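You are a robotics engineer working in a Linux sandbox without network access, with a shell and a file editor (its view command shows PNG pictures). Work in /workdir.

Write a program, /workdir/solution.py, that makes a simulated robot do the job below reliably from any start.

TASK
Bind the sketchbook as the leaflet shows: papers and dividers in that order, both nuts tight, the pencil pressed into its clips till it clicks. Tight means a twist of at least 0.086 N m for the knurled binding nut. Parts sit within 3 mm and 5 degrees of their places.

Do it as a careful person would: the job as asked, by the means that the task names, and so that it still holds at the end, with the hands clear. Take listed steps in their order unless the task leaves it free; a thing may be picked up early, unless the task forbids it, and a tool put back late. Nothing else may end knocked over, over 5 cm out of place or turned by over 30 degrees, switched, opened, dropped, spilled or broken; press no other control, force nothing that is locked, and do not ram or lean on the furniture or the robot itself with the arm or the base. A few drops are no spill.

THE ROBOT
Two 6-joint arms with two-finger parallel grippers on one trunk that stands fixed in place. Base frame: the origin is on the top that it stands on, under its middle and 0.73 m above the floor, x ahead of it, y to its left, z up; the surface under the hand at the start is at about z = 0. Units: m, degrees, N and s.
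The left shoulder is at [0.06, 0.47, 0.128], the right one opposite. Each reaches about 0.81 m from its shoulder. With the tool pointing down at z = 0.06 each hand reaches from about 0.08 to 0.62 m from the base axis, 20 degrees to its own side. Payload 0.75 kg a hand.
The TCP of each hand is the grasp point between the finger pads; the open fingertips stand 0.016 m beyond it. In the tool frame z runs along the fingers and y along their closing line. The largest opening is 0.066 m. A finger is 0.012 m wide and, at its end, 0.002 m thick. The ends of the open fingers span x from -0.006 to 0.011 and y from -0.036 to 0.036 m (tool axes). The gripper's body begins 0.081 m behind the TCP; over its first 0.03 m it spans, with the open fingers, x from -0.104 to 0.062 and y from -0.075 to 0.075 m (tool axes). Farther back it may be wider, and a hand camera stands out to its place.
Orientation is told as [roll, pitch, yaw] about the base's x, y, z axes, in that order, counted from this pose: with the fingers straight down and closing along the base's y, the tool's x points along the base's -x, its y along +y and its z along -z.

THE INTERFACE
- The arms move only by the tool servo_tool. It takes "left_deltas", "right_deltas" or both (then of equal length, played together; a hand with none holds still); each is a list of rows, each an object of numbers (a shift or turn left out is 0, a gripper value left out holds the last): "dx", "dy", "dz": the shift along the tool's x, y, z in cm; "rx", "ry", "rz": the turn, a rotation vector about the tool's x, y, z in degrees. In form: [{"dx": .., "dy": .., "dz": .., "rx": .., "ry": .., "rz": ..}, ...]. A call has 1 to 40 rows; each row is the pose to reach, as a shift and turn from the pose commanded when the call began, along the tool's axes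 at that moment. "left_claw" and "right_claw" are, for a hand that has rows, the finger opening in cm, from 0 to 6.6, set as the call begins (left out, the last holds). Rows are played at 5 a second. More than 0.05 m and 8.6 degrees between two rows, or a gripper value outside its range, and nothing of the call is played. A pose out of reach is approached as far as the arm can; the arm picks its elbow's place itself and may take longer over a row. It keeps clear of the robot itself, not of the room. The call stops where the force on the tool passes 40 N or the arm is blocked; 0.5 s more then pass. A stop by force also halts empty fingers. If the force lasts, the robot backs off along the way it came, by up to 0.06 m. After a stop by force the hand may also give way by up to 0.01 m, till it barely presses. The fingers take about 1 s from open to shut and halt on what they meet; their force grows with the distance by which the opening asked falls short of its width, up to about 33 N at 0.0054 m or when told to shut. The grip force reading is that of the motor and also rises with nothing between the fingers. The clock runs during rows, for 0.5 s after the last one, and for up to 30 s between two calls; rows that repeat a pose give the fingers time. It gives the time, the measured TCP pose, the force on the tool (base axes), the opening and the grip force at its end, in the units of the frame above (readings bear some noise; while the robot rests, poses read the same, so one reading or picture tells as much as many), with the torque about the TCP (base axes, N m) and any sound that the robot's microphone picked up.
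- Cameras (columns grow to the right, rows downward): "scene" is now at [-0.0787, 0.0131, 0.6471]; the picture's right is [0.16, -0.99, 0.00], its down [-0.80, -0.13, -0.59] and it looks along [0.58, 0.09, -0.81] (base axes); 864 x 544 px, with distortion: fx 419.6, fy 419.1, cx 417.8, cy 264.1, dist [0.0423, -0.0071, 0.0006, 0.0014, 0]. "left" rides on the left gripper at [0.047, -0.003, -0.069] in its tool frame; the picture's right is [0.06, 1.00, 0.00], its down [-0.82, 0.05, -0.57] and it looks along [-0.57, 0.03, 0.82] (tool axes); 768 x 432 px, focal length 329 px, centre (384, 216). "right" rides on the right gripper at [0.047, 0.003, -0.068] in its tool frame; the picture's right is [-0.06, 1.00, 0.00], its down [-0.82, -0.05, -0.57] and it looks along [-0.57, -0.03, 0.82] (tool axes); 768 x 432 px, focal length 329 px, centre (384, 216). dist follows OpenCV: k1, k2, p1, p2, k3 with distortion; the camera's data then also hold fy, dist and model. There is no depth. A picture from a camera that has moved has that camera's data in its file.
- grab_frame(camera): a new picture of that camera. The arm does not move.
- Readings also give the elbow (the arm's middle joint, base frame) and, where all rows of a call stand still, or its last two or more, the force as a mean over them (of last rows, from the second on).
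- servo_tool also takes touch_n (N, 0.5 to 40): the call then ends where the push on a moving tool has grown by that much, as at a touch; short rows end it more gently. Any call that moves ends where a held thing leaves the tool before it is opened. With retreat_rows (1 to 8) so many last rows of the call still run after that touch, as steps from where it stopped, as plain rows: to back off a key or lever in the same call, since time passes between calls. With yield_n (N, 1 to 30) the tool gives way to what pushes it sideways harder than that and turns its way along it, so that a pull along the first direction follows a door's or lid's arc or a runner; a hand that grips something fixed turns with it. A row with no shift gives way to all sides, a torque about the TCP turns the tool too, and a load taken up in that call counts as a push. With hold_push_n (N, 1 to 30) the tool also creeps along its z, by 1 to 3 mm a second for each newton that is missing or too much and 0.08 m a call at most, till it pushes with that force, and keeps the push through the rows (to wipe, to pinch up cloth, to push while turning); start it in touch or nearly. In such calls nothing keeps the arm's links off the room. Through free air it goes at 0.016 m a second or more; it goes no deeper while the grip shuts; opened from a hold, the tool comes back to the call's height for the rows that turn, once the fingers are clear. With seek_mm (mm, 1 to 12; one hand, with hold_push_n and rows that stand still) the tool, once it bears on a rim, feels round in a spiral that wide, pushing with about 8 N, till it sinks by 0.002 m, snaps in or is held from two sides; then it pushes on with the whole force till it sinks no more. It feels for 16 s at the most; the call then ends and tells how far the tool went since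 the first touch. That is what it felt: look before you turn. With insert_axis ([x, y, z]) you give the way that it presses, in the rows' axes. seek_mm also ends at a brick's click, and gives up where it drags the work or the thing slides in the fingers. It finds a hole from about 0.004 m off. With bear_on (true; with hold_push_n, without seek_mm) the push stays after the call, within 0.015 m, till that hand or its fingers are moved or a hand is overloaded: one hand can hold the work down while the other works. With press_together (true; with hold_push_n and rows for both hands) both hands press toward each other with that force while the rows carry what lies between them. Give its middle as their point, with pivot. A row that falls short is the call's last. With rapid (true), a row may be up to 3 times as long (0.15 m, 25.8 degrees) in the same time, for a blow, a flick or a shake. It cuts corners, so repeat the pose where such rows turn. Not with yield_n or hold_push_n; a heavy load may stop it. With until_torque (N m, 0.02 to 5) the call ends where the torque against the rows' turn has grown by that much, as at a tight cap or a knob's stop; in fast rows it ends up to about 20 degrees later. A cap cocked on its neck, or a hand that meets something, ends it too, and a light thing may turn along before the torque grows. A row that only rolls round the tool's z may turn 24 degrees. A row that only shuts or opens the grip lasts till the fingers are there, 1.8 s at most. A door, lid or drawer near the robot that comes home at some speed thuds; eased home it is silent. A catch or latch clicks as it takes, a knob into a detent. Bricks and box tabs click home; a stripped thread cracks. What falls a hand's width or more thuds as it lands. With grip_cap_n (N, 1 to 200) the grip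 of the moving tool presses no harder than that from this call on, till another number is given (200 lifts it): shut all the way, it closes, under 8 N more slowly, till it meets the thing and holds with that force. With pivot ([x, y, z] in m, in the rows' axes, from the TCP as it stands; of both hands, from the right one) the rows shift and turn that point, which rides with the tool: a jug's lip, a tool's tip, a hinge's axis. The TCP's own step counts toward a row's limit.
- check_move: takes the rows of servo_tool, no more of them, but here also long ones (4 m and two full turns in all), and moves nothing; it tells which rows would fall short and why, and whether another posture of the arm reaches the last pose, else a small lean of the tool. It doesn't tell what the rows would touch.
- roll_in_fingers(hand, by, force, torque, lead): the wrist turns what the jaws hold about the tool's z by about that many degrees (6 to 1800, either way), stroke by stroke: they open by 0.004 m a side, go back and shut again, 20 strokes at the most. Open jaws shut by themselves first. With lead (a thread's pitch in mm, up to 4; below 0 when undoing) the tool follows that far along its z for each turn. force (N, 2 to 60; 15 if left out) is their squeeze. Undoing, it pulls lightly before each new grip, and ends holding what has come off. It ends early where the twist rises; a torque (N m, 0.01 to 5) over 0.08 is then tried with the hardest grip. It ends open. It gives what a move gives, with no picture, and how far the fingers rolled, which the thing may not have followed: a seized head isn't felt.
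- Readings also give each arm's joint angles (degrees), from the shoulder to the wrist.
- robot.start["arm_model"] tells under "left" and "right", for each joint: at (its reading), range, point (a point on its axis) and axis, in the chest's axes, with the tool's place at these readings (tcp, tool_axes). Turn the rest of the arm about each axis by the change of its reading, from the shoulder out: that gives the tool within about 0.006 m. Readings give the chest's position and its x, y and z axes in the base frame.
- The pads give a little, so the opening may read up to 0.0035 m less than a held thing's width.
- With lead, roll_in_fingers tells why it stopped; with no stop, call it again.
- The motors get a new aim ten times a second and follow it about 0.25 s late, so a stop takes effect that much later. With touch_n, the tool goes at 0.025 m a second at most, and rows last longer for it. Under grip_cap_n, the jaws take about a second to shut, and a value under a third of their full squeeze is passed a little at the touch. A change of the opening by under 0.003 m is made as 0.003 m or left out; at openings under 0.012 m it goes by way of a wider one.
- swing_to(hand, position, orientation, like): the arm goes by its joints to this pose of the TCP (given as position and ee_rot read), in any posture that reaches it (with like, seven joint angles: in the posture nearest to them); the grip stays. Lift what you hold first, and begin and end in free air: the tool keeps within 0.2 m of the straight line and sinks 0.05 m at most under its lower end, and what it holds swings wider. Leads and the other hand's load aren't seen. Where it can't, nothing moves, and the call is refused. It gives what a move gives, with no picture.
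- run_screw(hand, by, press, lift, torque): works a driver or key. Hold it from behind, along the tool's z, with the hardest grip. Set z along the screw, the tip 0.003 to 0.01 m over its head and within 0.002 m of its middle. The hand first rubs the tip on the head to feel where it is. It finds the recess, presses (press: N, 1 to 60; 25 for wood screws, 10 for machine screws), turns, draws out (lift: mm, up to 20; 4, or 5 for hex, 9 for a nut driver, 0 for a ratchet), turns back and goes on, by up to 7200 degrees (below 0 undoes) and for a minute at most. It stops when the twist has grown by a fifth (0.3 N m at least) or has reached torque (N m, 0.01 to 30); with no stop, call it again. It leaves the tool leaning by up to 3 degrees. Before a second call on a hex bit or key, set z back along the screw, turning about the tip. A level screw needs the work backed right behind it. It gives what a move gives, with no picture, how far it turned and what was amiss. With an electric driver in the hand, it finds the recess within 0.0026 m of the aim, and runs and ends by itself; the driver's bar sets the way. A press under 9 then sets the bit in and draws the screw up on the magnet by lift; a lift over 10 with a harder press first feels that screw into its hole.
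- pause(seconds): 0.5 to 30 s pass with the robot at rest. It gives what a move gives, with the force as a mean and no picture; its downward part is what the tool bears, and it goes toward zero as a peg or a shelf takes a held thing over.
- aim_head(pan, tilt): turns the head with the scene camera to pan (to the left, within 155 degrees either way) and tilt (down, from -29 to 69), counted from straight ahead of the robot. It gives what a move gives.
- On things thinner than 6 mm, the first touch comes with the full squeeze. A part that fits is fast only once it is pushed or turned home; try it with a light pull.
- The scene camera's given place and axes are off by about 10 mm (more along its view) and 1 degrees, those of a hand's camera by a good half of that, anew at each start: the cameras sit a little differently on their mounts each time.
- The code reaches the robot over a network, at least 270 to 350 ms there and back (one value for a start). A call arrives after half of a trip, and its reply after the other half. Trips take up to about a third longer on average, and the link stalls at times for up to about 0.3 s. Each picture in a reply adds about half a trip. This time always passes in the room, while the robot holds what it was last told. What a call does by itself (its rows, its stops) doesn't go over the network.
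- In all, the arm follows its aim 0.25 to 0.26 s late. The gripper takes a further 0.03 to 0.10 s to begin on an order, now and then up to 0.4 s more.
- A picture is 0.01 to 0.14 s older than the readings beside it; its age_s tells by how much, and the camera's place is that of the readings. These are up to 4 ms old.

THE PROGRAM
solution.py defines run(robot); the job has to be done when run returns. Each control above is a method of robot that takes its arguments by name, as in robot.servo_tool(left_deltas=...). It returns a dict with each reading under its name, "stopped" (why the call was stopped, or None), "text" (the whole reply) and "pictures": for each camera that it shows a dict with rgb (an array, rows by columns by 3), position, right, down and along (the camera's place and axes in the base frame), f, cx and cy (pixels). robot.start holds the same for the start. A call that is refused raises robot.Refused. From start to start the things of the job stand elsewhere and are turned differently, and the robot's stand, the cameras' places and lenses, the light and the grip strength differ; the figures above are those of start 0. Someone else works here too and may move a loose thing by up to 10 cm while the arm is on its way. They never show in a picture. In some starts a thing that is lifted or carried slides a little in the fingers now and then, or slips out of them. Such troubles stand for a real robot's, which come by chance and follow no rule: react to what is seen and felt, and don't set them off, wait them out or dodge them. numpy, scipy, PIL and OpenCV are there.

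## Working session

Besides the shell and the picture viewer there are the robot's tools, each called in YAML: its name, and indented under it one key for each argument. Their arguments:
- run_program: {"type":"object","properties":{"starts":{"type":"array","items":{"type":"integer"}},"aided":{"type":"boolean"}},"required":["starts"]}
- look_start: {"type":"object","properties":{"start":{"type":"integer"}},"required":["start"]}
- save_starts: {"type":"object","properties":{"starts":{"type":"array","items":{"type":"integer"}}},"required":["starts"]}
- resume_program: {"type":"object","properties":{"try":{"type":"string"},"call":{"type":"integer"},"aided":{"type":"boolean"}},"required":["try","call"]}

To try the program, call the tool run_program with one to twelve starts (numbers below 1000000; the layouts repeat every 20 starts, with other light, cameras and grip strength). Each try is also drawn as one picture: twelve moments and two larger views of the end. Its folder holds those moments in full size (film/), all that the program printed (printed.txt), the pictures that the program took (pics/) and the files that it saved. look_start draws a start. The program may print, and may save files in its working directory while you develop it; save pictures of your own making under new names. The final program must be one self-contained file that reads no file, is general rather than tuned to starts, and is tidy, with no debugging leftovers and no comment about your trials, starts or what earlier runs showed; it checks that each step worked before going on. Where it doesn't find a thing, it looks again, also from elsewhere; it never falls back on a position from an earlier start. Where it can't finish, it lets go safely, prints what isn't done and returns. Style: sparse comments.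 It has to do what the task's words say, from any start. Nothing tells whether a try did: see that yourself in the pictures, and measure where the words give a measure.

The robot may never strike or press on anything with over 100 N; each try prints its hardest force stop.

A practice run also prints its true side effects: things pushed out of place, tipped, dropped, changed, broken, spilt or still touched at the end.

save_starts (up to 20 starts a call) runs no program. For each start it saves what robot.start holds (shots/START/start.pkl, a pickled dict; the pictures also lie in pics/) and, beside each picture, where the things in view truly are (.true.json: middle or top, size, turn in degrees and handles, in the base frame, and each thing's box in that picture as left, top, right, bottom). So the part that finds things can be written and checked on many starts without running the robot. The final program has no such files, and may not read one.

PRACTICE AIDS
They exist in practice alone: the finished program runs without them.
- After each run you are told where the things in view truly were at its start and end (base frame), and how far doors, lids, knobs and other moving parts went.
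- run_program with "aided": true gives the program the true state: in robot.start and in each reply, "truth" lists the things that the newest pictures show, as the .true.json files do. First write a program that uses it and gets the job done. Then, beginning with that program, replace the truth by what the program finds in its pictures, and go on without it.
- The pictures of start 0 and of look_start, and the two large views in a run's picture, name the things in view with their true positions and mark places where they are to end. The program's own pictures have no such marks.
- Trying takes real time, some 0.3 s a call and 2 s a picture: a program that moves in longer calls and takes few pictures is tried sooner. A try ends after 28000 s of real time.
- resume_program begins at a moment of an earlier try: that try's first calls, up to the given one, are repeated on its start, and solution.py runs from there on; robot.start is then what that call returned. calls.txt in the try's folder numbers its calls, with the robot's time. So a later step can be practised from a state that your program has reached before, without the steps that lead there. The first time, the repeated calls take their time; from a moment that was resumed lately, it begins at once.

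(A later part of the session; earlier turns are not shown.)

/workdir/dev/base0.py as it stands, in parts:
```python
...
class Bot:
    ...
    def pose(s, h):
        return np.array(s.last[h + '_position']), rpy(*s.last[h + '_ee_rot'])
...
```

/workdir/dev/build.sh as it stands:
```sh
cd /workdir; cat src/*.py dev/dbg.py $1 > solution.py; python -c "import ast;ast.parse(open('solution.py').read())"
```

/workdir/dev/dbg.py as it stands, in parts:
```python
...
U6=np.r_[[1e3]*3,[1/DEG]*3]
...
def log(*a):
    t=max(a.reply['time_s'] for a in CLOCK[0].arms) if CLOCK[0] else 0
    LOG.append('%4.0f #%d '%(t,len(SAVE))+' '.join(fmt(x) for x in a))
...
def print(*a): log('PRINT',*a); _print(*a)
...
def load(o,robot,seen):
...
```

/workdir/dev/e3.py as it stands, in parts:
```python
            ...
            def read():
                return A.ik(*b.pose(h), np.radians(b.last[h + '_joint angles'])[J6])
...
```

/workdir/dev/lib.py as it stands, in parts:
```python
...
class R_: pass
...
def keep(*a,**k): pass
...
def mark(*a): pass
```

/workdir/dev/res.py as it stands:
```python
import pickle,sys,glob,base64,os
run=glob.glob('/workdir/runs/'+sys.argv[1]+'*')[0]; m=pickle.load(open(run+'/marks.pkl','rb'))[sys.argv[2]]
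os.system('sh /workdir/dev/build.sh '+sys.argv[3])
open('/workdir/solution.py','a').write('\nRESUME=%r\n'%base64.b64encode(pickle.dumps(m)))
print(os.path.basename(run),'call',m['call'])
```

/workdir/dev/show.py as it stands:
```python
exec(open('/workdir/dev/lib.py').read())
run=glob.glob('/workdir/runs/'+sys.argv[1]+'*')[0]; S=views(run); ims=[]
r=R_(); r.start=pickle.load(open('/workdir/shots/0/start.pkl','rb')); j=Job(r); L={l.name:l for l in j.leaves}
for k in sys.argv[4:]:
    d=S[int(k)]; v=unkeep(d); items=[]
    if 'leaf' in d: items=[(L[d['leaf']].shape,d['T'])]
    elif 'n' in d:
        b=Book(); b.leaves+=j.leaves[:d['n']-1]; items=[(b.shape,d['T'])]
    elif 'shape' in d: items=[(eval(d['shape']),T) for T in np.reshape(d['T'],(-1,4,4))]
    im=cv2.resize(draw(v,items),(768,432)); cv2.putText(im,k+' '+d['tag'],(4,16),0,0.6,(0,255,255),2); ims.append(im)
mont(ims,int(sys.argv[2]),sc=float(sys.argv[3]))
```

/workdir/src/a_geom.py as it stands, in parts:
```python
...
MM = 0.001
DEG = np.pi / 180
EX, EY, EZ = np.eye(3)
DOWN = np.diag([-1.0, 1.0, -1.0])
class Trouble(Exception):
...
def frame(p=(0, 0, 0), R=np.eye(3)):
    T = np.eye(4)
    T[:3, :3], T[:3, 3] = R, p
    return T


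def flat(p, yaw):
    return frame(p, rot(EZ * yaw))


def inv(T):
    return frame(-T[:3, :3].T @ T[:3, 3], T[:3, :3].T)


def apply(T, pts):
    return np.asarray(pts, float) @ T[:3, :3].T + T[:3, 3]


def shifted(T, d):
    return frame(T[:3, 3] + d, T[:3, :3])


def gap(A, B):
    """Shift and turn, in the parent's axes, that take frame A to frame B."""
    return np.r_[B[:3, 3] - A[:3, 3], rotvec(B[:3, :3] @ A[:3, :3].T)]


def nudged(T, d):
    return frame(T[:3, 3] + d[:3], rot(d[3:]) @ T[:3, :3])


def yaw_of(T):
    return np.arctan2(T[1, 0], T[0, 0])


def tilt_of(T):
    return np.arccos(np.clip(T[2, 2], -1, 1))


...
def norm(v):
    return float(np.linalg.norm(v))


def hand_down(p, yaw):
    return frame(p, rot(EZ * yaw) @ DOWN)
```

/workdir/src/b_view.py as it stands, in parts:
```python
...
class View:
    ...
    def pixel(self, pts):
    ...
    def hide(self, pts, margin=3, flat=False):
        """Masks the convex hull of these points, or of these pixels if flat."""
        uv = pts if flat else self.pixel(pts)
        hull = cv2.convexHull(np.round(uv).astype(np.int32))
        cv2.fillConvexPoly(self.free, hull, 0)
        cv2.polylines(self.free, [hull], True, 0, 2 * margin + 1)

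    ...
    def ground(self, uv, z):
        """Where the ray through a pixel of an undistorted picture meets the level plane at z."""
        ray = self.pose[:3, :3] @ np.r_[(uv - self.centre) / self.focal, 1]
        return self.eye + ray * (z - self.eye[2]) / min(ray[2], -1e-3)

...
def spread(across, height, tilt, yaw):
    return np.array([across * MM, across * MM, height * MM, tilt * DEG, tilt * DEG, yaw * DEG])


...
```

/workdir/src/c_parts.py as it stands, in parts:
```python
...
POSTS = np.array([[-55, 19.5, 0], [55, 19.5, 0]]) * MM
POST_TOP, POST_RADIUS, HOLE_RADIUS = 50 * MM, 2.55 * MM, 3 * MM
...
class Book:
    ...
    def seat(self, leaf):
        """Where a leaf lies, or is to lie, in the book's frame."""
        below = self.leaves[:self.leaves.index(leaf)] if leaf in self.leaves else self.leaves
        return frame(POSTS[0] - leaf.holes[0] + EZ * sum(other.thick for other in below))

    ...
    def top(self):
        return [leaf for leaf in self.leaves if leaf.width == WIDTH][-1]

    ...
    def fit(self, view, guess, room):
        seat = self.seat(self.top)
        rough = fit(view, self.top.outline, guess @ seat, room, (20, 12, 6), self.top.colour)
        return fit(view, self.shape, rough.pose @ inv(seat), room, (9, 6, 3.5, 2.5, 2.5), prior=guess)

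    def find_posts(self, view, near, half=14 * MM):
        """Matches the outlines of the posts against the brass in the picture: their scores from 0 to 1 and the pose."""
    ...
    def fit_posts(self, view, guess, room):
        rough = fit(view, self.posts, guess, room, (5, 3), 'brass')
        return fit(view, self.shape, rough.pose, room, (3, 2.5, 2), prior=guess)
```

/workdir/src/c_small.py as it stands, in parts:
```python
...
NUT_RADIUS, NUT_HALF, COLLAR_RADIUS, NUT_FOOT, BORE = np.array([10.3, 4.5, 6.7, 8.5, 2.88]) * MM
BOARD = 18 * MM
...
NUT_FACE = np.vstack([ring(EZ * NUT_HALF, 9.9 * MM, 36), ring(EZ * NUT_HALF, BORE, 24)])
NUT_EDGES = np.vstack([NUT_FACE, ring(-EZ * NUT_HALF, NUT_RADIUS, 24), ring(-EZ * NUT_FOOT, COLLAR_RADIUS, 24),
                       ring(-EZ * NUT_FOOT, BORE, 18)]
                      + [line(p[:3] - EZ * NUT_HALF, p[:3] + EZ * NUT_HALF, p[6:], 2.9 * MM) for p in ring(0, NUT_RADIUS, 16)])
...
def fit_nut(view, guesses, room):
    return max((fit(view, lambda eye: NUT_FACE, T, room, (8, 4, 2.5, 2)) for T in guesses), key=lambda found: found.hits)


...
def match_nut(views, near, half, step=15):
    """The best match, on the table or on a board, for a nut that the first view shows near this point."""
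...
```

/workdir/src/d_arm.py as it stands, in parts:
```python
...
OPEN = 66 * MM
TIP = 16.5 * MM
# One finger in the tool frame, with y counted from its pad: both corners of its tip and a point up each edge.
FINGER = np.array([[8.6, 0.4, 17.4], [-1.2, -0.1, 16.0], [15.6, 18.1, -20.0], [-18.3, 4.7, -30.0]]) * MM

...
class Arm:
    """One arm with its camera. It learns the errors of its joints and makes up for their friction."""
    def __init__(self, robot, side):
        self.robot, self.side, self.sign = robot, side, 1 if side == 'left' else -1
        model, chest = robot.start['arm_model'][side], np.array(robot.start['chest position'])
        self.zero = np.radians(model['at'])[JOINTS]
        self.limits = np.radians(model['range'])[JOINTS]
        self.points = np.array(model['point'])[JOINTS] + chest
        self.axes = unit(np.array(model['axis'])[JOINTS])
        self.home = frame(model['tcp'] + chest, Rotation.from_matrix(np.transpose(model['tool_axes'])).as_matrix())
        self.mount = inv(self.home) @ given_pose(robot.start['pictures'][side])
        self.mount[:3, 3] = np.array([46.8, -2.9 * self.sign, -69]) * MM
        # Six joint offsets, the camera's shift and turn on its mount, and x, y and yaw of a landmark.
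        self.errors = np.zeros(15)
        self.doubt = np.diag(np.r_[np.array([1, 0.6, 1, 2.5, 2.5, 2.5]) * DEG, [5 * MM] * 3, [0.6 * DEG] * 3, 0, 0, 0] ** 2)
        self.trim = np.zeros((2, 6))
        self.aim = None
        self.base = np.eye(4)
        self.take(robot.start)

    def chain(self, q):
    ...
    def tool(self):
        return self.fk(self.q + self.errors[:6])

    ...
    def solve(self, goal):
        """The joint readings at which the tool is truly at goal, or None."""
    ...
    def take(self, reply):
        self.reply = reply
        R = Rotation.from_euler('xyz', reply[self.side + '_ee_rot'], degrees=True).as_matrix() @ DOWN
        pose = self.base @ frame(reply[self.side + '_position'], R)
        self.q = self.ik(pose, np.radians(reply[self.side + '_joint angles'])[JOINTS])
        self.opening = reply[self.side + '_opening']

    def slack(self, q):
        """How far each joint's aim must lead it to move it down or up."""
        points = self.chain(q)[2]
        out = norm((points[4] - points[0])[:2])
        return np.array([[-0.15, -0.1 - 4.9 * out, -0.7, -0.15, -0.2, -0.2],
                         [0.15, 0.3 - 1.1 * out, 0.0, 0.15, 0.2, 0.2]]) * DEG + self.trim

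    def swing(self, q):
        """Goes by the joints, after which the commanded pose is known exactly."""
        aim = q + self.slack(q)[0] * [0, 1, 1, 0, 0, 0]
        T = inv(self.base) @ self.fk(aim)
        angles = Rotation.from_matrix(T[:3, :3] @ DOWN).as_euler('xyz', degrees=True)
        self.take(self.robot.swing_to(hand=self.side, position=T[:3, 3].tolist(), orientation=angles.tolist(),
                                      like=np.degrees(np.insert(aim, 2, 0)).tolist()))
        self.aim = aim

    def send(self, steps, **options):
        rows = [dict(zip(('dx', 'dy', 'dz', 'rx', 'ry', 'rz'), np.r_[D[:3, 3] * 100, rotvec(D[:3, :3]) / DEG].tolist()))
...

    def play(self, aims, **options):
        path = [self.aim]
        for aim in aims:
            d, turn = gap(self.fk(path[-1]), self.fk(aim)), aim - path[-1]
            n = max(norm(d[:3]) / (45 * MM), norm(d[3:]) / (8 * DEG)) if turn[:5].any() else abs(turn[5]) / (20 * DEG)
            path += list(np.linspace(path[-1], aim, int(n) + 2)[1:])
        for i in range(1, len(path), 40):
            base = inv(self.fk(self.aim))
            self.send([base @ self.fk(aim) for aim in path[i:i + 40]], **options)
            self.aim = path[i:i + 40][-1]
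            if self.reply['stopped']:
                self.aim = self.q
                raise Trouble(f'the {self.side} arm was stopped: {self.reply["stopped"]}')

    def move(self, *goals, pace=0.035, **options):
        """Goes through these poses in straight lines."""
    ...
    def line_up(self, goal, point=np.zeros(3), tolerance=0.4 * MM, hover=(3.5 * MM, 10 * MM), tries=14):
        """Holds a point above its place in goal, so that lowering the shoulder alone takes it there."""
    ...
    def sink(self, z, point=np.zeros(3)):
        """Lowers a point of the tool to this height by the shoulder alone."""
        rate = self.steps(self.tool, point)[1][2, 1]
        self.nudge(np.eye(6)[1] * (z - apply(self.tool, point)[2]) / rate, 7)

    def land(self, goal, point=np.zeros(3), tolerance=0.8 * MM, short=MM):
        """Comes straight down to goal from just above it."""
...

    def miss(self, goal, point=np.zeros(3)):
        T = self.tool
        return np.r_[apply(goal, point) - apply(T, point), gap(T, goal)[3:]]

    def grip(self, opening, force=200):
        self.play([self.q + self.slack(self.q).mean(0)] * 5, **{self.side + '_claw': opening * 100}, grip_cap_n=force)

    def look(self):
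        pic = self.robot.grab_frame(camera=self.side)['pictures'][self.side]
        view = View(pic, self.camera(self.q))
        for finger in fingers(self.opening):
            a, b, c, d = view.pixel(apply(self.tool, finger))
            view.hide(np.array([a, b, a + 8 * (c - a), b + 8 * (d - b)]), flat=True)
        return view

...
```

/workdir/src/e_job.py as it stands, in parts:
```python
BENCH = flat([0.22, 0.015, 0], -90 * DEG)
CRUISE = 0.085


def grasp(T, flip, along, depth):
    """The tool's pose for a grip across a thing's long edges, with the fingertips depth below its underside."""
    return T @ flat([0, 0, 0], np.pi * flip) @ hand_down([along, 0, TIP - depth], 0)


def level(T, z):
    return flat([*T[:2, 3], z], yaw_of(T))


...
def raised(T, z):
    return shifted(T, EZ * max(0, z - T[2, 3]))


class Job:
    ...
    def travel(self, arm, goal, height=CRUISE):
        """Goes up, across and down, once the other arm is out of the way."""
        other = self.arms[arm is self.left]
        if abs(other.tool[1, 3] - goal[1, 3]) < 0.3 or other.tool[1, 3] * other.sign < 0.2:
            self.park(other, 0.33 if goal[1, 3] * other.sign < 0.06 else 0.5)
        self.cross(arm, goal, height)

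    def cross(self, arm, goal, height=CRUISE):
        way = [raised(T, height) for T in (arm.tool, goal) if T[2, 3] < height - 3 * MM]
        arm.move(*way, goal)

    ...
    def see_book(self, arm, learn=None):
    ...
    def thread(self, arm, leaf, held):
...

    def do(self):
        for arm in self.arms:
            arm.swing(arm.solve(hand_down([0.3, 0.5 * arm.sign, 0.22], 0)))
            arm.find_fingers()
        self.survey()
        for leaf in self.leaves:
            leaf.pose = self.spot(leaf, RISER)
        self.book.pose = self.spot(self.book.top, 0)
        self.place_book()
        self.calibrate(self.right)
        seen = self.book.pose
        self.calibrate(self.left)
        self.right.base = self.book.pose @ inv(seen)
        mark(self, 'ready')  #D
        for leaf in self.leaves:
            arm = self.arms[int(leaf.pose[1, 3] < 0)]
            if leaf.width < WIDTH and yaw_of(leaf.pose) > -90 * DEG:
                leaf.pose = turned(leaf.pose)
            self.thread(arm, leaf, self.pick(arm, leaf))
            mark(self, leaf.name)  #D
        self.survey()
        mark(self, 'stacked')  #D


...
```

```bash
cd /workdir && cat > dev/x4.py <<'E'
def resumed(self):
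    a=self.left; book=self.book; robot=self.robot; held=self.held; post=POSTS[0]
    a.take(robot.start)
    def see(held,hz=0.7):
        v=a.look(); f=fit_nut(v,[a.tool@held],spread(2,hz,3,0.001)); held=inv(a.tool)@f.pose
        b=fit(v,book.top.outline,book.pose@book.seat(book.top),spread(5,1,1,10),(30,20,12,6,3),'blue')
        log('held',f.share,held[:3,3]*1e3,held[:2,2]/DEG,'z',f.pose[2,3]*1e3-8.5,'book',b.share,yaw_of(b.pose)/DEG); keep('held',v,T=f.pose,shape='lambda e:NUT_FACE')
        return v,held
    off=lambda:(apply(inv(book.pose),a.tool[:3,3])-post-EZ*POST_TOP)*1e3
    Q=a.solve(shifted(a.tool,-EZ*2*MM))
    def ease():
        low,high=a.slack(a.q); aim=a.q+np.clip(a.aim-a.q+(Q-a.q),low,high); aim[5]=a.aim[5]; return aim
    def roll(to,n=1,**o):
        aim=ease(); end=aim.copy(); end[5]=to
        try: a.play([aim,*np.linspace(aim,end,n+1)[1:],end],**o); st=False
        except Trouble as e: log(e); st=True
        log('roll',(a.aim-a.q)/DEG,a.q[5]/DEG,a.reply['left_torque'],a.reply['left_force'],off(),a.opening*1e3); return st
    def grip(o,f=200): a.play([ease()]*5,left_claw=o*100,grip_cap_n=f)
    for k in range(11):
        if roll(-120*DEG,until_torque=0.08): break
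        grip(34*MM); roll(120*DEG); v,held=see(held,3); grip(0,15)
        mark(self,'s%d'%k)
    v,held=see(held,3); self.Q=Q; mark(self,'stop')
    for k in range(10):
        roll(a.aim[5]-2*DEG,2)
        if k%2: v,held=see(held,3)
E
python dev/res.py 017_start2 on dev/x4.py
```

```text
017_start2 call 333
```

resume_program:
  try: "017_start2"
  call: 333

```text
start 2: the program ran to its end; ended at 715 s after 67 calls; force stops 0; side effects: none; picture: runs/019_start2/film.png
truly, at the start (base frame, m): back cover middle [0.319, -0.018, 0.025], turned -166.0 degrees; white paper block middle [0.344, 0.305, 0.03], turned -90.0 degrees; red divider card middle [0.32, -0.248, 0.027], turned -95.0 degrees; brown paper block middle [0.431, 0.305, 0.03], turned -90.0 degrees; yellow divider card middle [0.233, -0.24, 0.027], turned -95.0 degrees; black paper block middle [0.257, 0.305, 0.03], turned -90.0 degrees; front cover middle [0.407, -0.256, 0.033], turned -95.0 degrees; walnut spine strip middle [0.332, -0.124, 0.028], turned -5.0 degrees; knurled binding nut middle [0.245, 0.18, 0.025], turned -90.0 degrees; knurled binding nut middle [0.3, 0.18, 0.025], turned -90.0 degrees; orange pocket pencil middle [0.405, 0.18, 0.029], turned 0.0 degrees; cover parts board middle [0.328, -0.22, 0.016], turned -95.0 degrees; paper parts board middle [0.35, 0.275, 0.016], turned -90.0 degrees; leaflet middle [0.618, -0.011, 0.133], turned -90.0 degrees
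truly, at the end (base frame, m): back cover middle [0.196, 0.134, 0.025], turned 146.0 degrees; white paper block middle [0.196, 0.134, 0.008], turned 146.0 degrees; red divider card middle [0.192, 0.136, 0.013], turned 146.0 degrees; brown paper block middle [0.195, 0.134, 0.018], turned 146.0 degrees; yellow divider card middle [0.192, 0.136, 0.023], turned 146.0 degrees; black paper block middle [0.196, 0.135, 0.028], turned 146.0 degrees; front cover middle [0.195, 0.135, 0.038], turned 146.0 degrees; walnut spine strip middle [0.185, 0.119, 0.038], turned -34.0 degrees; knurled binding nut middle [0.23, 0.087, 0.046], turned 51.0 degrees; knurled binding nut middle [0.3, 0.18, 0.025], turned -90.0 degrees; paper parts board middle [0.35, 0.275, 0.016], turned -90.0 degrees; cover parts board middle [0.328, -0.22, 0.016], turned -95.0 degrees; leaflet middle [0.618, -0.011, 0.133], turned -90.0 degrees
```

```bash
cd /workdir && cat $(ls -d runs/* | tail -1)/log.txt | grep -v MARK | cut -c1-200 | head -70
```

```text
 571 #0 roll [-0.09 -0.39 0.03 0.08 -0.37 -0.29] -119.71 [0.43 0.18 0.01] [1.40 -2.50 7.70] [-0.25 -0.48 13.8] 19.60
 577 #0 roll [-0.09 -0.23 -0.20 0.08 0.16 -0.11] 120.11 [-0.12 0.04 0.00] [-1.90 3.30 3.00] [-0.43 -0.15 11.8] 33.60
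 577 #0 held 0.92 [-0.60 0.20 8.74] [0.07 0.76] z 44.12 book 0.40 -89.63
 585 #1 roll [0.09 -0.41 -0.36 -0.05 -0.02 -0.22] -119.78 [0.14 0.09 0.03] [-1.20 2.70 2.20] [-0.99 -0.24 11.3] 19.60
 591 #1 roll [0.08 -0.60 -0.36 0.14 -0.04 0.10] 119.90 [-0.34 -0.09 0.03] [-3.80 8.30 -1.90] [-0.55 0.58 11.4] 33.60
 591 #1 held 0.95 [-0.52 1.18 8.90] [0.10 1.39] z 43.58 book 0.41 -89.57
 598 #2 roll [-0.01 -0.95 -0.11 0.07 -0.14 -0.33] -119.67 [0.12 -0.07 0.04] [-1.10 1.20 -0.40] [-0.03 -0.60 11.2] 19.60
 604 #2 roll [0.02 -1.20 -0.25 0.03 0.12 -0.04] 120.04 [-0.27 -0.17 0.02] [0.50 -1.00 -2.20] [-0.95 -0.05 10.5] 33.60
 604 #2 held 0.95 [0.43 -0.02 8.47] [-0.16 1.06] z 43.08 book 0.41 -89.69
 611 #3 roll [0.02 -1.38 -0.39 0.03 -0.11 -0.23] -119.77 [-0.21 -0.13 0.07] [-0.90 2.40 -2.00] [-0.25 -0.92 11.4] 20.00
 616 #3 roll [-0.05 -1.48 -0.25 -0.13 0.01 0.27] 119.73 [-0.28 -0.26 -0.03] [0.00 -0.60 -4.40] [0.85 -0.44 12.4] 33.60
 616 #3 held 0.93 [-2.07 -0.43 10.6] [-0.16 1.04] z 42.81 book 0.39 -90.62
 622 #4 roll [0.02 -1.47 -0.06 -0.04 -0.05 0.05] -120.05 [0.10 -0.12 -0.01] [3.30 -7.00 0.70] [-0.17 -0.41 12.6] 20.00
 628 #4 roll [0.00 -1.41 -0.08 -0.06 -0.14 0.20] 119.80 [-0.30 -0.21 -0.01] [0.50 0.80 -2.60] [-0.45 -1.11 12.4] 34.00
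 628 #4 held 0.25 [-0.81 -0.65 9.21] [1.01 0.34] z 44.20 book 0.41 -90.07
 635 #5 roll [0.00 -1.26 -0.11 0.09 -0.14 -0.22] -119.78 [0.08 0.01 0.04] [1.30 -0.70 -0.40] [-0.04 -0.03 12.6] 20.00
 641 #5 roll [0.08 -0.98 -0.47 -0.21 0.06 0.47] 119.53 [-0.20 -0.19 -0.04] [-3.80 6.30 -2.80] [0.24 -0.27 12.5] 34.00
 641 #5 held 0.97 [-1.81 -0.71 11.9] [0.07 0.92] z 41.54 book 0.40 -91.62
 647 #6 roll [0.00 -0.74 -0.51 -0.08 0.08 -0.06] -119.94 [0.07 -0.03 0.04] [-2.90 3.80 -0.20] [0.75 -0.54 13.0] 20.00
 652 #6 roll [-0.00 -0.59 -0.37 -0.04 -0.02 0.36] 119.64 [0.22 0.09 -0.07] [-1.20 2.60 1.50] [-0.06 -0.62 12.9] 33.60
 652 #6 held 0.22 [-0.78 -0.44 12.2] [0.73 0.22] z 41.69 book 0.41 -91.44
 660 #7 roll [0.02 -0.55 -0.21 -0.00 -0.16 0.04] -120.04 [0.42 0.08 -0.02] [-0.50 1.90 3.90] [-0.07 -0.41 12.5] 20.00
 665 #7 roll [0.01 -0.71 -0.16 0.10 0.10 0.16] 119.84 [0.28 0.16 -0.06] [2.70 -3.80 2.60] [-0.13 0.07 11.0] 34.00
 665 #7 held 0.97 [-0.82 -0.59 11.8] [0.05 1.01] z 40.23 book 0.41 -92.35
 672 #8 roll [0.07 -0.87 -0.35 0.10 0.09 -0.26] -119.74 [-0.20 0.01 0.09] [-1.90 3.50 -0.70] [-0.55 -0.63 11.0] 20.00
 677 #8 roll [0.03 -1.04 -0.41 0.02 -0.02 0.38] 119.62 [-0.19 -0.14 -0.03] [-3.90 6.90 -2.10] [-0.65 -1.10 11.6] 34.00
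 677 #8 held 0.93 [-0.82 -0.14 12.8] [-0.05 1.42] z 39.81 book 0.41 -91.85
 684 #9 roll [0.05 -1.19 -0.36 -0.10 -0.08 -0.70] -119.30 [0.31 0.30 0.11] [2.60 -3.70 0.40] [-0.38 -1.32 11.7] 20.00
 690 #9 roll [0.05 -1.28 -0.27 -0.15 -0.12 0.72] 119.28 [0.28 0.03 -0.10] [1.80 -3.50 0.30] [0.43 -0.63 12.2] 33.60
 690 #9 held 0.97 [-0.49 1.84 13.9] [-0.00 0.72] z 39.34 book 0.06 -83.87
 696 #10 the left arm was stopped: stopped in row 15 (left hand): the held thing left the tool; the commanded pose is now the measured one
 696 #10 roll [0.00 0.00 0.00 0.00 0.00 0.00] -119.95 [-0.07 -0.08 0.03] [-1.70 4.00 -0.40] [1.37 -1.63 12.5] 0.00
 696 #10 held 0.00 [-0.49 1.84 13.9] [-0.00 0.72] z 39.70 book 0.01 -91.08
 698 #11 roll [-0.10 -0.23 0.12 -0.09 0.06 -0.08] -121.87 [-0.37 -0.23 0.09] [-2.60 3.80 -2.50] [1.26 -1.62 12.7] 0.00
 700 #11 roll [-0.09 -0.22 0.22 -0.09 0.05 -0.24] -123.71 [-0.31 -0.15 0.02] [1.10 -2.90 -1.60] [1.05 -1.62 12.8] 0.00
 700 #11 held 0.00 [-0.49 1.84 13.9] [-0.00 0.72] z 39.98 book 0.01 -89.80
 702 #12 roll [-0.13 -0.25 0.24 0.00 0.01 -0.18] -125.77 [-0.33 -0.18 0.07] [-0.70 -0.40 -1.30] [1.05 -1.51 12.8] 0.00
 704 #12 roll [-0.02 -0.20 0.14 0.15 -0.05 -0.26] -127.69 [-0.06 0.08 0.07] [0.30 -0.90 0.10] [0.04 -0.42 12.9] 0.00
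 704 #12 held 0.00 [-0.49 1.84 13.9] [-0.00 0.72] z 40.04 book 0.01 -89.73
 706 #13 roll [-0.04 -0.22 0.16 -0.07 0.00 0.28] -130.23 [0.28 0.09 -0.05] [2.00 -6.10 0.60] [0.44 -1.03 12.6] 0.00
 707 #13 roll [-0.06 -0.23 0.21 -0.04 -0.06 -0.33] -131.62 [-0.38 -0.23 0.04] [-1.10 1.90 -2.40] [0.14 -1.12 12.6] 0.00
 707 #13 held 0.00 [-0.49 1.84 13.9] [-0.00 0.72] z 39.81 book 0.02 -89.93
 710 #14 roll [-0.09 -0.19 0.21 -0.01 0.12 -0.26] -133.69 [-0.33 -0.22 0.07] [-1.10 1.50 -1.60] [0.85 -0.64 12.9] 0.00
 711 #14 roll [-0.08 -0.25 0.24 -0.11 0.07 -0.01] -135.94 [-0.22 -0.13 0.01] [1.30 -5.10 0.00] [0.64 -0.63 12.9] 0.00
 711 #14 held 0.00 [-0.49 1.84 13.9] [-0.00 0.72] z 40.01 book 0.02 -89.64
 713 #15 roll [-0.08 -0.18 0.11 -0.04 0.20 -0.21] -137.74 [-0.33 -0.24 0.09] [0.90 -2.80 -1.10] [0.34 -0.74 12.8] 0.00
 715 #15 roll [0.04 -0.23 0.11 -0.25 -0.07 0.07] -140.02 [0.13 -0.01 -0.03] [0.80 -6.10 -0.10] [-0.51 -0.94 12.7] 0.00
 715 #15 held 0.00 [-0.49 1.84 13.9] [-0.00 0.72] z 39.88 book 0.02 -89.56
```

```bash
cd /workdir && python dev/show.py 019_start2 2 0.7 4 8 9 10
```

```text
(no output)
```

View /workdir/v/a.png

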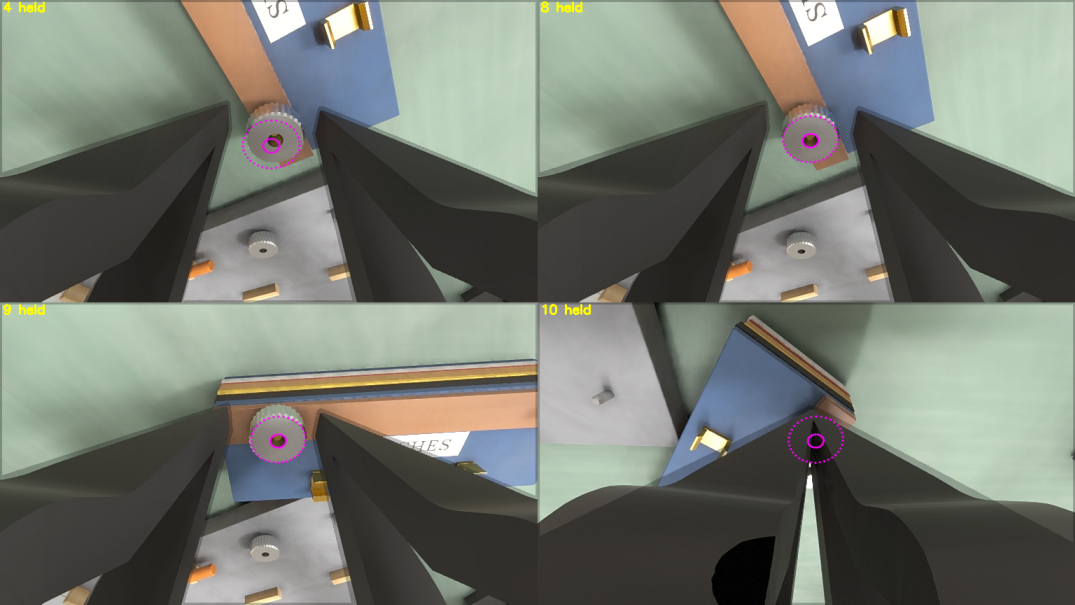

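```bash
cd /workdir && cat > dev/t16.py <<'E'
exec(open('/workdir/dev/lib.py').read())
import re
r=R_(); r.start=pickle.load(open('/workdir/shots/2/start.pkl','rb')); a=Arm(r,'left')
TR=pickle.load(open('/workdir/runs/019_start2/trace.pkl','rb')); byt={round(t['t']):t for t in TR}
X=[];Y=[]
for l in open('/workdir/runs/019_start2/log.txt'):
    if ' roll ' not in l: continue
    g=[np.array(x.split(),float) for x in re.findall(r'\[([^\]]*)\]',l)]; t=byt[int(l.split()[0])]
    if not g[0].any(): continue
    T,axes,points=a.chain(t['q']); J=np.vstack([np.cross(axes,T[:3,3]-points).T,axes.T])
    X.append(g[0]); Y.append(J.T@np.r_[g[2],g[1]])
X=np.array(X);Y=np.array(Y)
for i in range(6):
    c=np.polyfit(X[:,i]*DEG,Y[:,i],1); print(i,c,np.std(Y[:,i]-np.polyval(c,X[:,i]*DEG)))
E
python dev/t16.py; grep MARK runs/019_start2/log.txt | tail -4
```

```text
0 [-48.41   0.05] 0.25631836985985307
1 [-36.83  -0.4 ] 0.8460117192457118
2 [-189.42   -0.31] 1.3312438841169367
3 [-13.93   0.01] 0.1242453668494491
4 [-15.79  -0.03] 0.7948883715343457
5 [-8.59  0.01] 0.021436618132470137
 668 #8 MARK s7 call 373
 680 #9 MARK s8 call 378
 692 #10 MARK s9 call 383
 696 #11 MARK stop call 385
```

```bash
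cd /workdir && cat > dev/x5.py <<'E'
def resumed(self):
    a=self.left; book=self.book; robot=self.robot; post=POSTS[0]
    a.take(robot.start); held=frame([0,0,12.8*MM],DOWN)
    def see(held,hz=0.7):
        v=a.look(); f=fit_nut(v,[a.tool@held],spread(2,hz,3,0.001)); held=inv(a.tool)@f.pose
        b=fit(v,book.top.outline,book.pose@book.seat(book.top),spread(5,1,1,10),(30,20,12,6,3),'blue')
        log('held',f.share,held[:3,3]*1e3,held[:2,2]/DEG,'z',f.pose[2,3]*1e3-8.5,'book',b.share,yaw_of(b.pose)/DEG); keep('held',v,T=f.pose,shape='lambda e:NUT_FACE')
        return v,held
    off=lambda:(apply(inv(book.pose),a.tool[:3,3])-post-EZ*POST_TOP)*1e3
    def say(t): log(t,(a.aim-a.q)/DEG,a.q[5]/DEG,a.reply['left_torque'],a.reply['left_force'],off(),a.opening*1e3,a.reply['left_grasp_force'],[ (k,a.reply[k]) for k in a.reply if 'sound' in k or 'heard' in k])
    a.play([a.aim]*4,left_claw=0,grip_cap_n=200); say('grip')
    T,axes,points=a.chain(a.q); J=np.cross(axes,T[:3,3]-points)
    aim=a.q+a.slack(a.q).mean(0)+J@(-EZ*13)/[80,80,80,1e9,1e9,1e9]; aim[5]=a.aim[5]
    a.play(list(np.linspace(a.aim,aim,6))+[aim]); say('press'); v,held=see(held,3)
    def roll(d,n=1):
        end=a.aim.copy(); end[5]-=d*DEG; a.play([*np.linspace(a.aim,end,n+1)[1:],end]); say('roll')
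    roll(40,4); roll(30,3)
    for k in range(24):
        roll(6,2)
        if k%3==2: v,held=see(held,3)
E
python dev/res.py 019_start2 s8 dev/x5.py
```

```text
019_start2 call 378
```

resume_program:
  try: "019_start2"
  call: 378

```text
start 2: the program ran to its end; ended at 725 s after 37 calls; force stops 0; side effects: book front is still touched; book strip is still touched; book nut0 is still touched; picture: runs/020_start2/film.png
truly, at the start (base frame, m): back cover middle [0.319, -0.018, 0.025], turned -166.0 degrees; white paper block middle [0.344, 0.305, 0.03], turned -90.0 degrees; red divider card middle [0.32, -0.248, 0.027], turned -95.0 degrees; brown paper block middle [0.431, 0.305, 0.03], turned -90.0 degrees; yellow divider card middle [0.233, -0.24, 0.027], turned -95.0 degrees; black paper block middle [0.257, 0.305, 0.03], turned -90.0 degrees; front cover middle [0.407, -0.256, 0.033], turned -95.0 degrees; walnut spine strip middle [0.332, -0.124, 0.028], turned -5.0 degrees; knurled binding nut middle [0.245, 0.18, 0.025], turned -90.0 degrees; knurled binding nut middle [0.3, 0.18, 0.025], turned -90.0 degrees; orange pocket pencil middle [0.405, 0.18, 0.029], turned 0.0 degrees; cover parts board middle [0.328, -0.22, 0.016], turned -95.0 degrees; paper parts board middle [0.35, 0.275, 0.016], turned -90.0 degrees; leaflet middle [0.618, -0.011, 0.133], turned -90.0 degrees
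truly, at the end (base frame, m): back cover middle [0.186, 0.069, 0.025], turned -133.0 degrees; white paper block middle [0.186, 0.07, 0.008], turned -133.0 degrees; red divider card middle [0.184, 0.066, 0.013], turned -133.0 degrees; brown paper block middle [0.186, 0.069, 0.018], turned -133.0 degrees; yellow divider card middle [0.184, 0.066, 0.023], turned -133.0 degrees; black paper block middle [0.186, 0.07, 0.028], turned -133.0 degrees; front cover middle [0.186, 0.069, 0.038], turned -134.0 degrees; walnut spine strip middle [0.2, 0.056, 0.038], turned 46.0 degrees; knurled binding nut middle [0.238, 0.096, 0.046], turned 123.0 degrees; paper parts board middle [0.35, 0.275, 0.016], turned -90.0 degrees; cover parts board middle [0.328, -0.22, 0.016], turned -95.0 degrees; leaflet middle [0.618, -0.011, 0.133], turned -90.0 degrees
```

```bash
cd /workdir && cat $(ls -d runs/* | tail -1)/log.txt | grep -v MARK | cut -c1-200 | head -70
```

```text
 681 #0 grip [0.02 -1.15 -0.28 -0.13 -0.19 0.26] 119.74 [-0.40 -0.28 0.06] [-4.50 8.60 -0.10] [-0.07 -0.81 11.9] 19.60 26.00 []
 684 #0 press [0.01 2.39 1.63 0.09 0.15 0.08] 119.92 [-0.14 -0.27 -0.07] [4.90 -8.10 30.0] [-2.56 -1.74 6.98] 19.60 25.80 []
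 684 #0 held 0.19 [0.16 -0.24 13.3] [-0.08 -0.30] z 34.76 book 0.44 -91.75
 686 #1 roll [0.17 2.42 1.53 -0.24 0.15 -0.55] 80.55 [-0.20 -0.28 0.03] [4.30 -7.70 33.3] [-3.02 -1.88 6.71] 19.60 26.10 []
 688 #1 roll [0.13 2.48 1.41 -0.14 0.21 -0.73] 50.73 [-0.21 -0.15 0.12] [4.30 -7.30 33.4] [-3.30 -2.08 6.62] 19.60 25.80 []
 689 #1 roll [0.17 2.50 1.37 -0.22 0.20 -0.57] 44.57 [-0.68 -0.44 0.12] [1.10 -1.50 28.8] [-3.52 -2.19 6.60] 19.60 26.00 []
 690 #1 roll [0.16 2.51 1.35 -0.20 0.16 -0.59] 38.59 [-0.19 -0.35 0.02] [4.40 -7.80 34.3] [-3.72 -2.28 6.61] 19.60 25.70 []
 692 #1 roll [0.13 2.52 1.31 -0.21 0.12 -0.52] 32.52 [-0.50 -0.42 0.07] [2.00 -2.70 30.9] [-3.91 -2.68 6.50] 19.60 25.40 []
 692 #1 held 0.31 [-0.44 -0.87 12.9] [-0.85 -1.30] z 34.67 book 0.75 -91.84
 694 #2 roll [0.13 2.55 1.28 -0.21 0.11 -0.23] 26.23 [0.14 -0.16 -0.03] [4.60 -8.80 35.8] [-4.11 -2.78 6.50] 19.60 25.40 []
 695 #2 roll [0.15 2.54 1.26 -0.26 0.10 -0.19] 20.19 [-0.13 -0.38 0.01] [1.60 -3.80 32.4] [-4.22 -2.88 6.39] 19.60 26.00 []
 696 #2 roll [0.16 2.54 1.26 -0.26 0.04 -0.49] 14.49 [-0.10 -0.35 -0.03] [1.60 -3.90 33.0] [-4.43 -2.98 6.39] 19.60 26.50 []
 696 #2 held 0.35 [-1.37 -1.05 13.5] [-2.86 -1.77] z 33.86 book 0.74 -92.01
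 698 #3 roll [0.16 2.50 1.30 -0.16 -0.00 -0.43] 8.43 [-0.05 -0.42 -0.01] [1.70 -3.20 31.8] [-4.52 -2.67 6.31] 19.60 25.70 []
 700 #3 roll [0.07 2.57 1.20 0.01 0.10 -0.67] 2.67 [-0.31 -0.25 0.07] [2.50 -1.90 31.3] [-4.58 -2.86 6.35] 19.60 26.00 []
 701 #3 roll [0.08 2.56 1.20 0.02 0.06 -0.45] -3.55 [-0.10 -0.46 0.04] [1.70 -3.80 31.3] [-4.78 -2.86 6.25] 19.60 25.90 []
 701 #3 held 0.30 [-1.21 -1.01 13.0] [-2.77 -1.94] z 34.25 book 0.54 -92.24
 703 #4 roll [0.09 2.57 1.18 -0.01 -0.01 -0.22] -9.78 [0.20 -0.38 0.01] [2.40 -4.70 33.8] [-5.09 -3.05 6.24] 19.60 26.30 []
 704 #4 roll [0.09 2.58 1.16 0.01 -0.03 -0.81] -15.19 [-0.09 -0.59 0.11] [-0.80 1.40 28.8] [-5.29 -3.05 6.24] 19.60 26.10 []
 706 #4 roll [0.13 2.07 1.10 -0.00 -0.06 0.16] -22.16 [0.18 -0.16 -0.15] [4.70 -7.10 27.9] [-6.41 -3.36 2.23] 20.00 25.90 []
 706 #4 held 0.27 [-0.59 0.39 12.6] [-2.22 -2.35] z 30.60 book 0.31 -92.35
 708 #5 roll [0.10 2.09 1.05 0.08 -0.04 -0.70] -27.30 [-0.03 -0.10 0.04] [0.90 0.60 27.2] [-6.59 -3.45 2.15] 19.60 25.90 []
 709 #5 roll [0.12 2.07 1.06 0.03 -0.08 -0.63] -33.37 [-0.12 -0.04 0.08] [-0.40 1.90 27.0] [-6.70 -3.56 2.04] 19.60 26.20 []
 711 #5 roll [0.13 2.10 0.99 -0.04 0.00 -0.56] -39.44 [0.06 0.27 0.03] [1.00 -1.10 27.6] [-6.71 -3.77 1.92] 19.20 25.30 []
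 711 #5 held 0.35 [-0.62 0.32 12.7] [-2.34 -1.86] z 30.27 book 0.39 -92.27
 713 #6 roll [0.14 2.05 1.06 -0.21 -0.10 -1.26] -44.74 [-0.23 0.15 0.25] [-1.00 2.10 24.7] [-6.53 -4.17 1.88] 19.20 25.30 []
 714 #6 roll [0.18 2.02 1.06 -0.64 -0.18 -1.79] -50.21 [0.34 0.43 0.33] [3.50 -7.60 29.8] [-6.28 -5.19 1.79] 19.20 25.50 []
 715 #6 roll [0.12 2.04 1.01 -0.69 -0.22 -2.21] -55.79 [0.04 0.08 0.51] [-1.50 -0.40 28.4] [-6.37 -5.98 1.68] 19.60 25.80 []
 715 #6 held 0.43 [0.17 0.54 11.5] [-0.74 -2.06] z 31.20 book 0.13 -91.22
 717 #7 roll [0.05 2.06 0.95 -0.71 -0.24 -2.36] -61.64 [0.69 0.19 0.44] [1.00 -6.00 31.4] [-6.46 -6.68 1.57] 19.60 26.50 []
 719 #7 roll [0.01 2.07 0.98 -0.78 -0.50 -2.16] -67.84 [0.45 0.27 0.54] [-0.60 -3.90 31.8] [-6.87 -7.45 1.85] 19.60 25.80 []
 720 #7 roll [-0.07 2.08 0.93 -0.72 -0.66 -1.96] -74.04 [0.37 -0.03 0.46] [-2.20 -0.40 29.0] [-7.45 -8.23 1.66] 19.60 25.90 []
 720 #7 held 0.47 [0.07 0.67 11.9] [-1.08 -2.87] z 30.82 book 0.03 -104.56
 722 #8 roll [-0.09 2.08 0.92 -0.70 -0.72 -2.58] -79.42 [0.69 0.21 0.48] [0.50 -4.60 33.0] [-7.65 -8.42 1.67] 20.00 25.70 []
 724 #8 roll [-0.11 2.14 0.83 -0.65 -0.65 -2.53] -85.47 [0.18 -0.13 0.63] [-5.10 3.90 31.0] [-7.83 -8.52 1.68] 20.00 25.50 []
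 725 #8 roll [-0.15 2.14 0.82 -0.53 -0.75 -2.13] -91.87 [0.71 -0.18 0.39] [-1.70 -1.00 33.2] [-8.32 -8.60 1.60] 20.00 26.30 []
 725 #8 held 0.56 [-0.04 0.18 12.8] [-2.59 -0.71] z 29.83 book 0.06 -93.95
```

```bash
cd /workdir && python - <<'E'
p='src/d_arm.py'; s=open(p).read()
s=s.replace('''    def play(self, aims, **options):
''','''    def play(self, aims, **options):
        """Sends joint aims as rows; False if a twist that was to end them did."""
''')
s=s.replace('''                self.aim = self.q
                raise Trouble(f'the {self.side} arm was stopped: {self.reply["stopped"]}')
''','''                self.aim, self.adrift = self.q, True
                log('STOP', self.reply['stopped'])  #D
                if 'until_torque' in options and self.opening > 10 * MM:
                    return False
                raise Trouble(f'the {self.side} arm was stopped: {self.reply["stopped"]}')
        return True
''')
s=s.replace("        self.aim = aim\n\n    def send","        self.aim, self.adrift = aim, False\n\n    def send")
s=s.replace("        self.aim = None\n","        self.aim, self.adrift = None, True\n")
s=s.replace('''    def miss(self, goal''','''    def bearing(self, push):
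        """The aim at which the joints stay and the tool presses down with this force."""
        T, axes, points = self.chain(self.q)
        torques = np.cross(axes, T[:3, 3] - points) @ (-EZ * push)
        return self.q + self.slack(self.q).mean(0) + np.r_[torques[:3] / ARM_STIFFNESS, 0, 0, 0]

    def roll(self, angle, pace=20 * DEG, push=0, **options):
        """Turns the last joint alone to this angle."""
        start = self.bearing(push)
        end = np.r_[start[:5], angle]
        turning = np.linspace(start, end, 2 + int(abs(angle - start[5]) / pace))
        return self.play([(self.aim + start) / 2, start] * (push > 0) + [*turning, end], **options)

    def miss(self, goal''')
s=s.replace("self.play([self.q + self.slack(self.q).mean(0)] * 5,","self.play([self.bearing(0)] * 5,")
s=s.replace("TIP = 16.5 * MM\n","TIP = 16.5 * MM\nARM_STIFFNESS, WRIST_STIFFNESS = 190, 10\n")
open(p,'w').write(s)
p='src/e_job.py'; s=open(p).read()
k=s.index("    def do(self):"); open('src/z_main.py','w').write('\n'+s[k:]); open(p,'w').write(s[:k].rstrip()+'\n')
open('src/g_nuts.py','w').write('''
    def see_held_nut(self, arm, held):
        view = arm.look()
        guesses = [arm.tool @ nudged(held, np.r_[0, 0, 0, EY * lean * DEG]) for lean in (0, -20, 20)]
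        found = fit_nut(view, guesses, spread(2, 0.7, 8, 0.01))
        log('  nut held', found.share, (inv(arm.tool) @ found.pose)[:3, 3] * 1e3, tilt_of(found.pose) / DEG)  #D
        keep('nut held', view, T=found.pose, shape='lambda e: NUT_FACE')  #D
        view.hide(apply(found.pose, NUT_EDGES[:, :3]))
        return view, inv(arm.tool) @ found.pose

    def start_nut(self, arm, held, post):
        """Slides the nut over the plain end of a post, down to the thread."""
        book = self.book

        def over(z, aside=0):
            hand = hand_down([0, 0, 0], yaw_of(book.pose))
            return shifted(hand, apply(book.pose, post + [aside, 0, POST_TOP + z]) - apply(hand @ held, -EZ * NUT_FOOT))
        self.travel(arm, over(10 * MM, 10 * MM), 0.09)
        for attempt in range(6):
            arm.move(over(8 * MM, 10 * MM), pace=0.01)
            view, held = self.see_held_nut(arm, held)
            scores, guess = book.find_posts(view, book.pose)
            found = book.fit_posts(view, guess, spread(10, 0.7, 0.4, 4))
            log('  posts', scores, found.share, gap(book.pose, found.pose) * U6)  #D
            keep('posts', view, T=found.pose, n=len(book.leaves))  #D
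            top = post + EZ * POST_TOP
            book.pose = shifted(level(found.pose, 0), apply(found.pose, top) - apply(level(found.pose, 0), top))
            foot = apply(held, -EZ * NUT_FOOT)
            arm.move(over(6 * MM), pace=0.01)
            ok = arm.line_up(over(0), foot, 0.3 * MM, (2.5 * MM, 8 * MM))
            log('  lined', ok, (apply(inv(book.pose) @ arm.tool, foot) - top) * 1e3)  #D
            arm.sink(apply(over(-4 * MM), foot)[2], foot)
            view, held = self.see_held_nut(arm, held)
            miss = apply(inv(book.pose) @ arm.tool @ held, -EZ * NUT_FOOT) - top
            log('  down', miss * 1e3)  #D
            if miss[2] < -2 * MM and norm(miss[:2]) < 3 * MM:
                arm.grip(34 * MM)
                book.pose = level(book.pose, 0)
                return
            arm.move(shifted(arm.tool, EZ * 10 * MM), pace=0.01)
        raise Trouble('the nut does not go onto its post')

    def tighten(self, arm, post):
        """Runs a nut down in strokes, pressing on it so that the book does not turn along."""
        book = self.book
        nut = frame(apply(book.pose, post + EZ * (book.height + 4.5 * MM + NUT_FOOT)))
        for stroke in range(20):
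            arm.roll(STROKE)
            view = arm.look()
            found = fit_nut(view, [shifted(nut, [x, y, 0]) for x, y in np.array([[0, 0], [2, 0], [-2, 0], [0, 2], [0, -2]]) * MM], spread(3, 1.5, 0.5, 0.01))
            keep('stroke', view, T=found.pose, shape='lambda e: NUT_FACE')  #D
            nut = frame(found.pose[:3, 3])
            goal = frame([*nut[:2, 3], book.height + 5 * MM + TIP], hand_down([0, 0, 0], yaw_of(arm.tool) + np.pi)[:3, :3])
            log('  stroke', found.share, nut[:3, 3] * 1e3, arm.miss(goal) * U6)  #D
            if norm(arm.miss(goal)[:3]) > 1.5 * MM:
                arm.move(goal, pace=0.005)
            arm.grip(0)
            z0 = arm.tool[2, 3]  #D
            free = arm.roll(-STROKE, 10 * DEG, PRESS, until_torque=0.08)
            log('    turned', arm.q[5] / DEG, (arm.aim - arm.q) / DEG, arm.reply[arm.side + '_force'], arm.reply[arm.side + '_torque'], z0 * 1e3, arm.tool[2, 3] * 1e3)  #D
            twist = 0
            for _ in range(0 if free else 4):
                arm.roll(arm.aim[5] - 3 * DEG, 2 * DEG, PRESS)
                twist = (arm.q - arm.aim)[5] * WRIST_STIFFNESS
                log('    twist', twist, arm.q[5] / DEG, arm.reply[arm.side + '_force'], arm.reply[arm.side + '_torque'], arm.tool[2, 3] * 1e3)  #D
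                if twist > TIGHT:
                    break
            arm.play([arm.bearing(0)] * 2)
            arm.grip(34 * MM)
            if twist > TIGHT:
                arm.move(raised(arm.tool, 0.1), pace=0.015)
                arm.swing(arm.q)
                return
        raise Trouble('the nut does not get tight')
''')
p='src/e_job.py'; s=open(p).read()
s=s.replace("CRUISE = 0.085\n","CRUISE = 0.085\nSTROKE, PRESS = 130 * DEG, 14\n# The wrist's torque, its friction included, at which a nut counts as tight.\nTIGHT = 0.24\n"); open(p,'w').write(s)
E
cat > dev/x3.py <<'E'
def resumed(self):
    a=self.left; book=self.book; robot=self.robot
    a.take(robot.start)
    for p,post in zip(([0.255,0.188],[0.31,0.188]),POSTS):
        p=np.array([*p,BOARD+NUT_FOOT]); yaw=0
        a.grip(OPEN)
        self.travel(a,hand_down(p+EZ*0.06,yaw)); v=a.look()
        sc,T=match_nut([v],p,20*MM); log('nut',sc,T[:3,3]*1e3,tilt_of(T)/DEG)
        T=flat(v.ground(v.pixel(T[:3,3]),BOARD+NUT_FOOT),0)
        a.move(hand_down(T[:3,3]+EZ*0.03,yaw)); v=a.look()
        f=fit_nut(v,[T],spread(5,0.5,0.3,0.001)); T=f.pose; log('fit',f.share,T[:3,3]*1e3); keep('nut',v,T=T,shape='lambda e:NUT_FACE')
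        goal=hand_down(T[:3,3]+EZ*(TIP-NUT_FOOT+2.5*MM),yaw)
        a.grip(36*MM); a.land(goal,tolerance=0.5*MM,short=0.5*MM); log('at',a.miss(goal)*U6)
        held=inv(a.tool)@T; held[1,3]=0
        a.grip(0); a.move(shifted(a.tool,EZ*0.03),pace=0.01)
        self.start_nut(a,held,post); mark(self,'on%d'%(post[0]>0))
        self.tighten(a,post); mark(self,'tight%d'%(post[0]>0))
        a.grip(OPEN); a.move(grasp(book.pose,0,-0.03,-0.09)); self.see_book(a)
    mark(self,'nuts')
E
python dev/res.py 014_start2 stacked dev/x3.py
```

```text
014_start2 call 300
```

resume_program:
  try: "014_start2"
  call: 300

```text
start 2: the program crashed; ended at 1203 s after 286 calls; force stops 0; side effects: book board a is still touched; picture: runs/021_start2/film.png
truly, at the start (base frame, m): back cover middle [0.319, -0.018, 0.025], turned -166.0 degrees; white paper block middle [0.344, 0.305, 0.03], turned -90.0 degrees; red divider card middle [0.32, -0.248, 0.027], turned -95.0 degrees; brown paper block middle [0.431, 0.305, 0.03], turned -90.0 degrees; yellow divider card middle [0.233, -0.24, 0.027], turned -95.0 degrees; black paper block middle [0.257, 0.305, 0.03], turned -90.0 degrees; front cover middle [0.407, -0.256, 0.033], turned -95.0 degrees; walnut spine strip middle [0.332, -0.124, 0.028], turned -5.0 degrees; knurled binding nut middle [0.245, 0.18, 0.025], turned -90.0 degrees; knurled binding nut middle [0.3, 0.18, 0.025], turned -90.0 degrees; orange pocket pencil middle [0.405, 0.18, 0.029], turned 0.0 degrees; cover parts board middle [0.328, -0.22, 0.016], turned -95.0 degrees; paper parts board middle [0.35, 0.275, 0.016], turned -90.0 degrees; leaflet middle [0.618, -0.011, 0.133], turned -90.0 degrees
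truly, at the end (base frame, m): back cover middle [0.187, 0.021, 0.025], turned -143.0 degrees; white paper block middle [0.187, 0.021, 0.008], turned -143.0 degrees; red divider card middle [0.184, 0.018, 0.013], turned -143.0 degrees; brown paper block middle [0.187, 0.02, 0.018], turned -143.0 degrees; yellow divider card middle [0.184, 0.018, 0.023], turned -143.0 degrees; black paper block middle [0.187, 0.021, 0.028], turned -142.0 degrees; front cover middle [0.186, 0.02, 0.038], turned -143.0 degrees; walnut spine strip middle [0.198, 0.005, 0.038], turned 37.0 degrees; knurled binding nut middle [0.242, 0.038, 0.046], turned 100.0 degrees; orange pocket pencil middle [0.399, 0.183, 0.029], turned -2.0 degrees; paper parts board middle [0.347, 0.28, 0.016], turned -92.0 degrees; cover parts board middle [0.328, -0.22, 0.016], turned -95.0 degrees; leaflet middle [0.618, -0.011, 0.133], turned -90.0 degrees
Traceback (most recent call last):
  File "solution.py", line 1173, in run
    job=CLOCK[0]=load(m['state'],robot,{}); resumed(job)
                                            ~~~~~~~^^^^^
  File "solution.py", line 1195, in resumed
    self.tighten(a,post); mark(self,'tight%d'%(post[0]>0))
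    ~~~~~~~~~~~~^^^^^^^^
  File "solution.py", line 1083, in tighten
    raise Trouble('the nut does not get tight')
<run_path>.Trouble: the nut does not get tight
```

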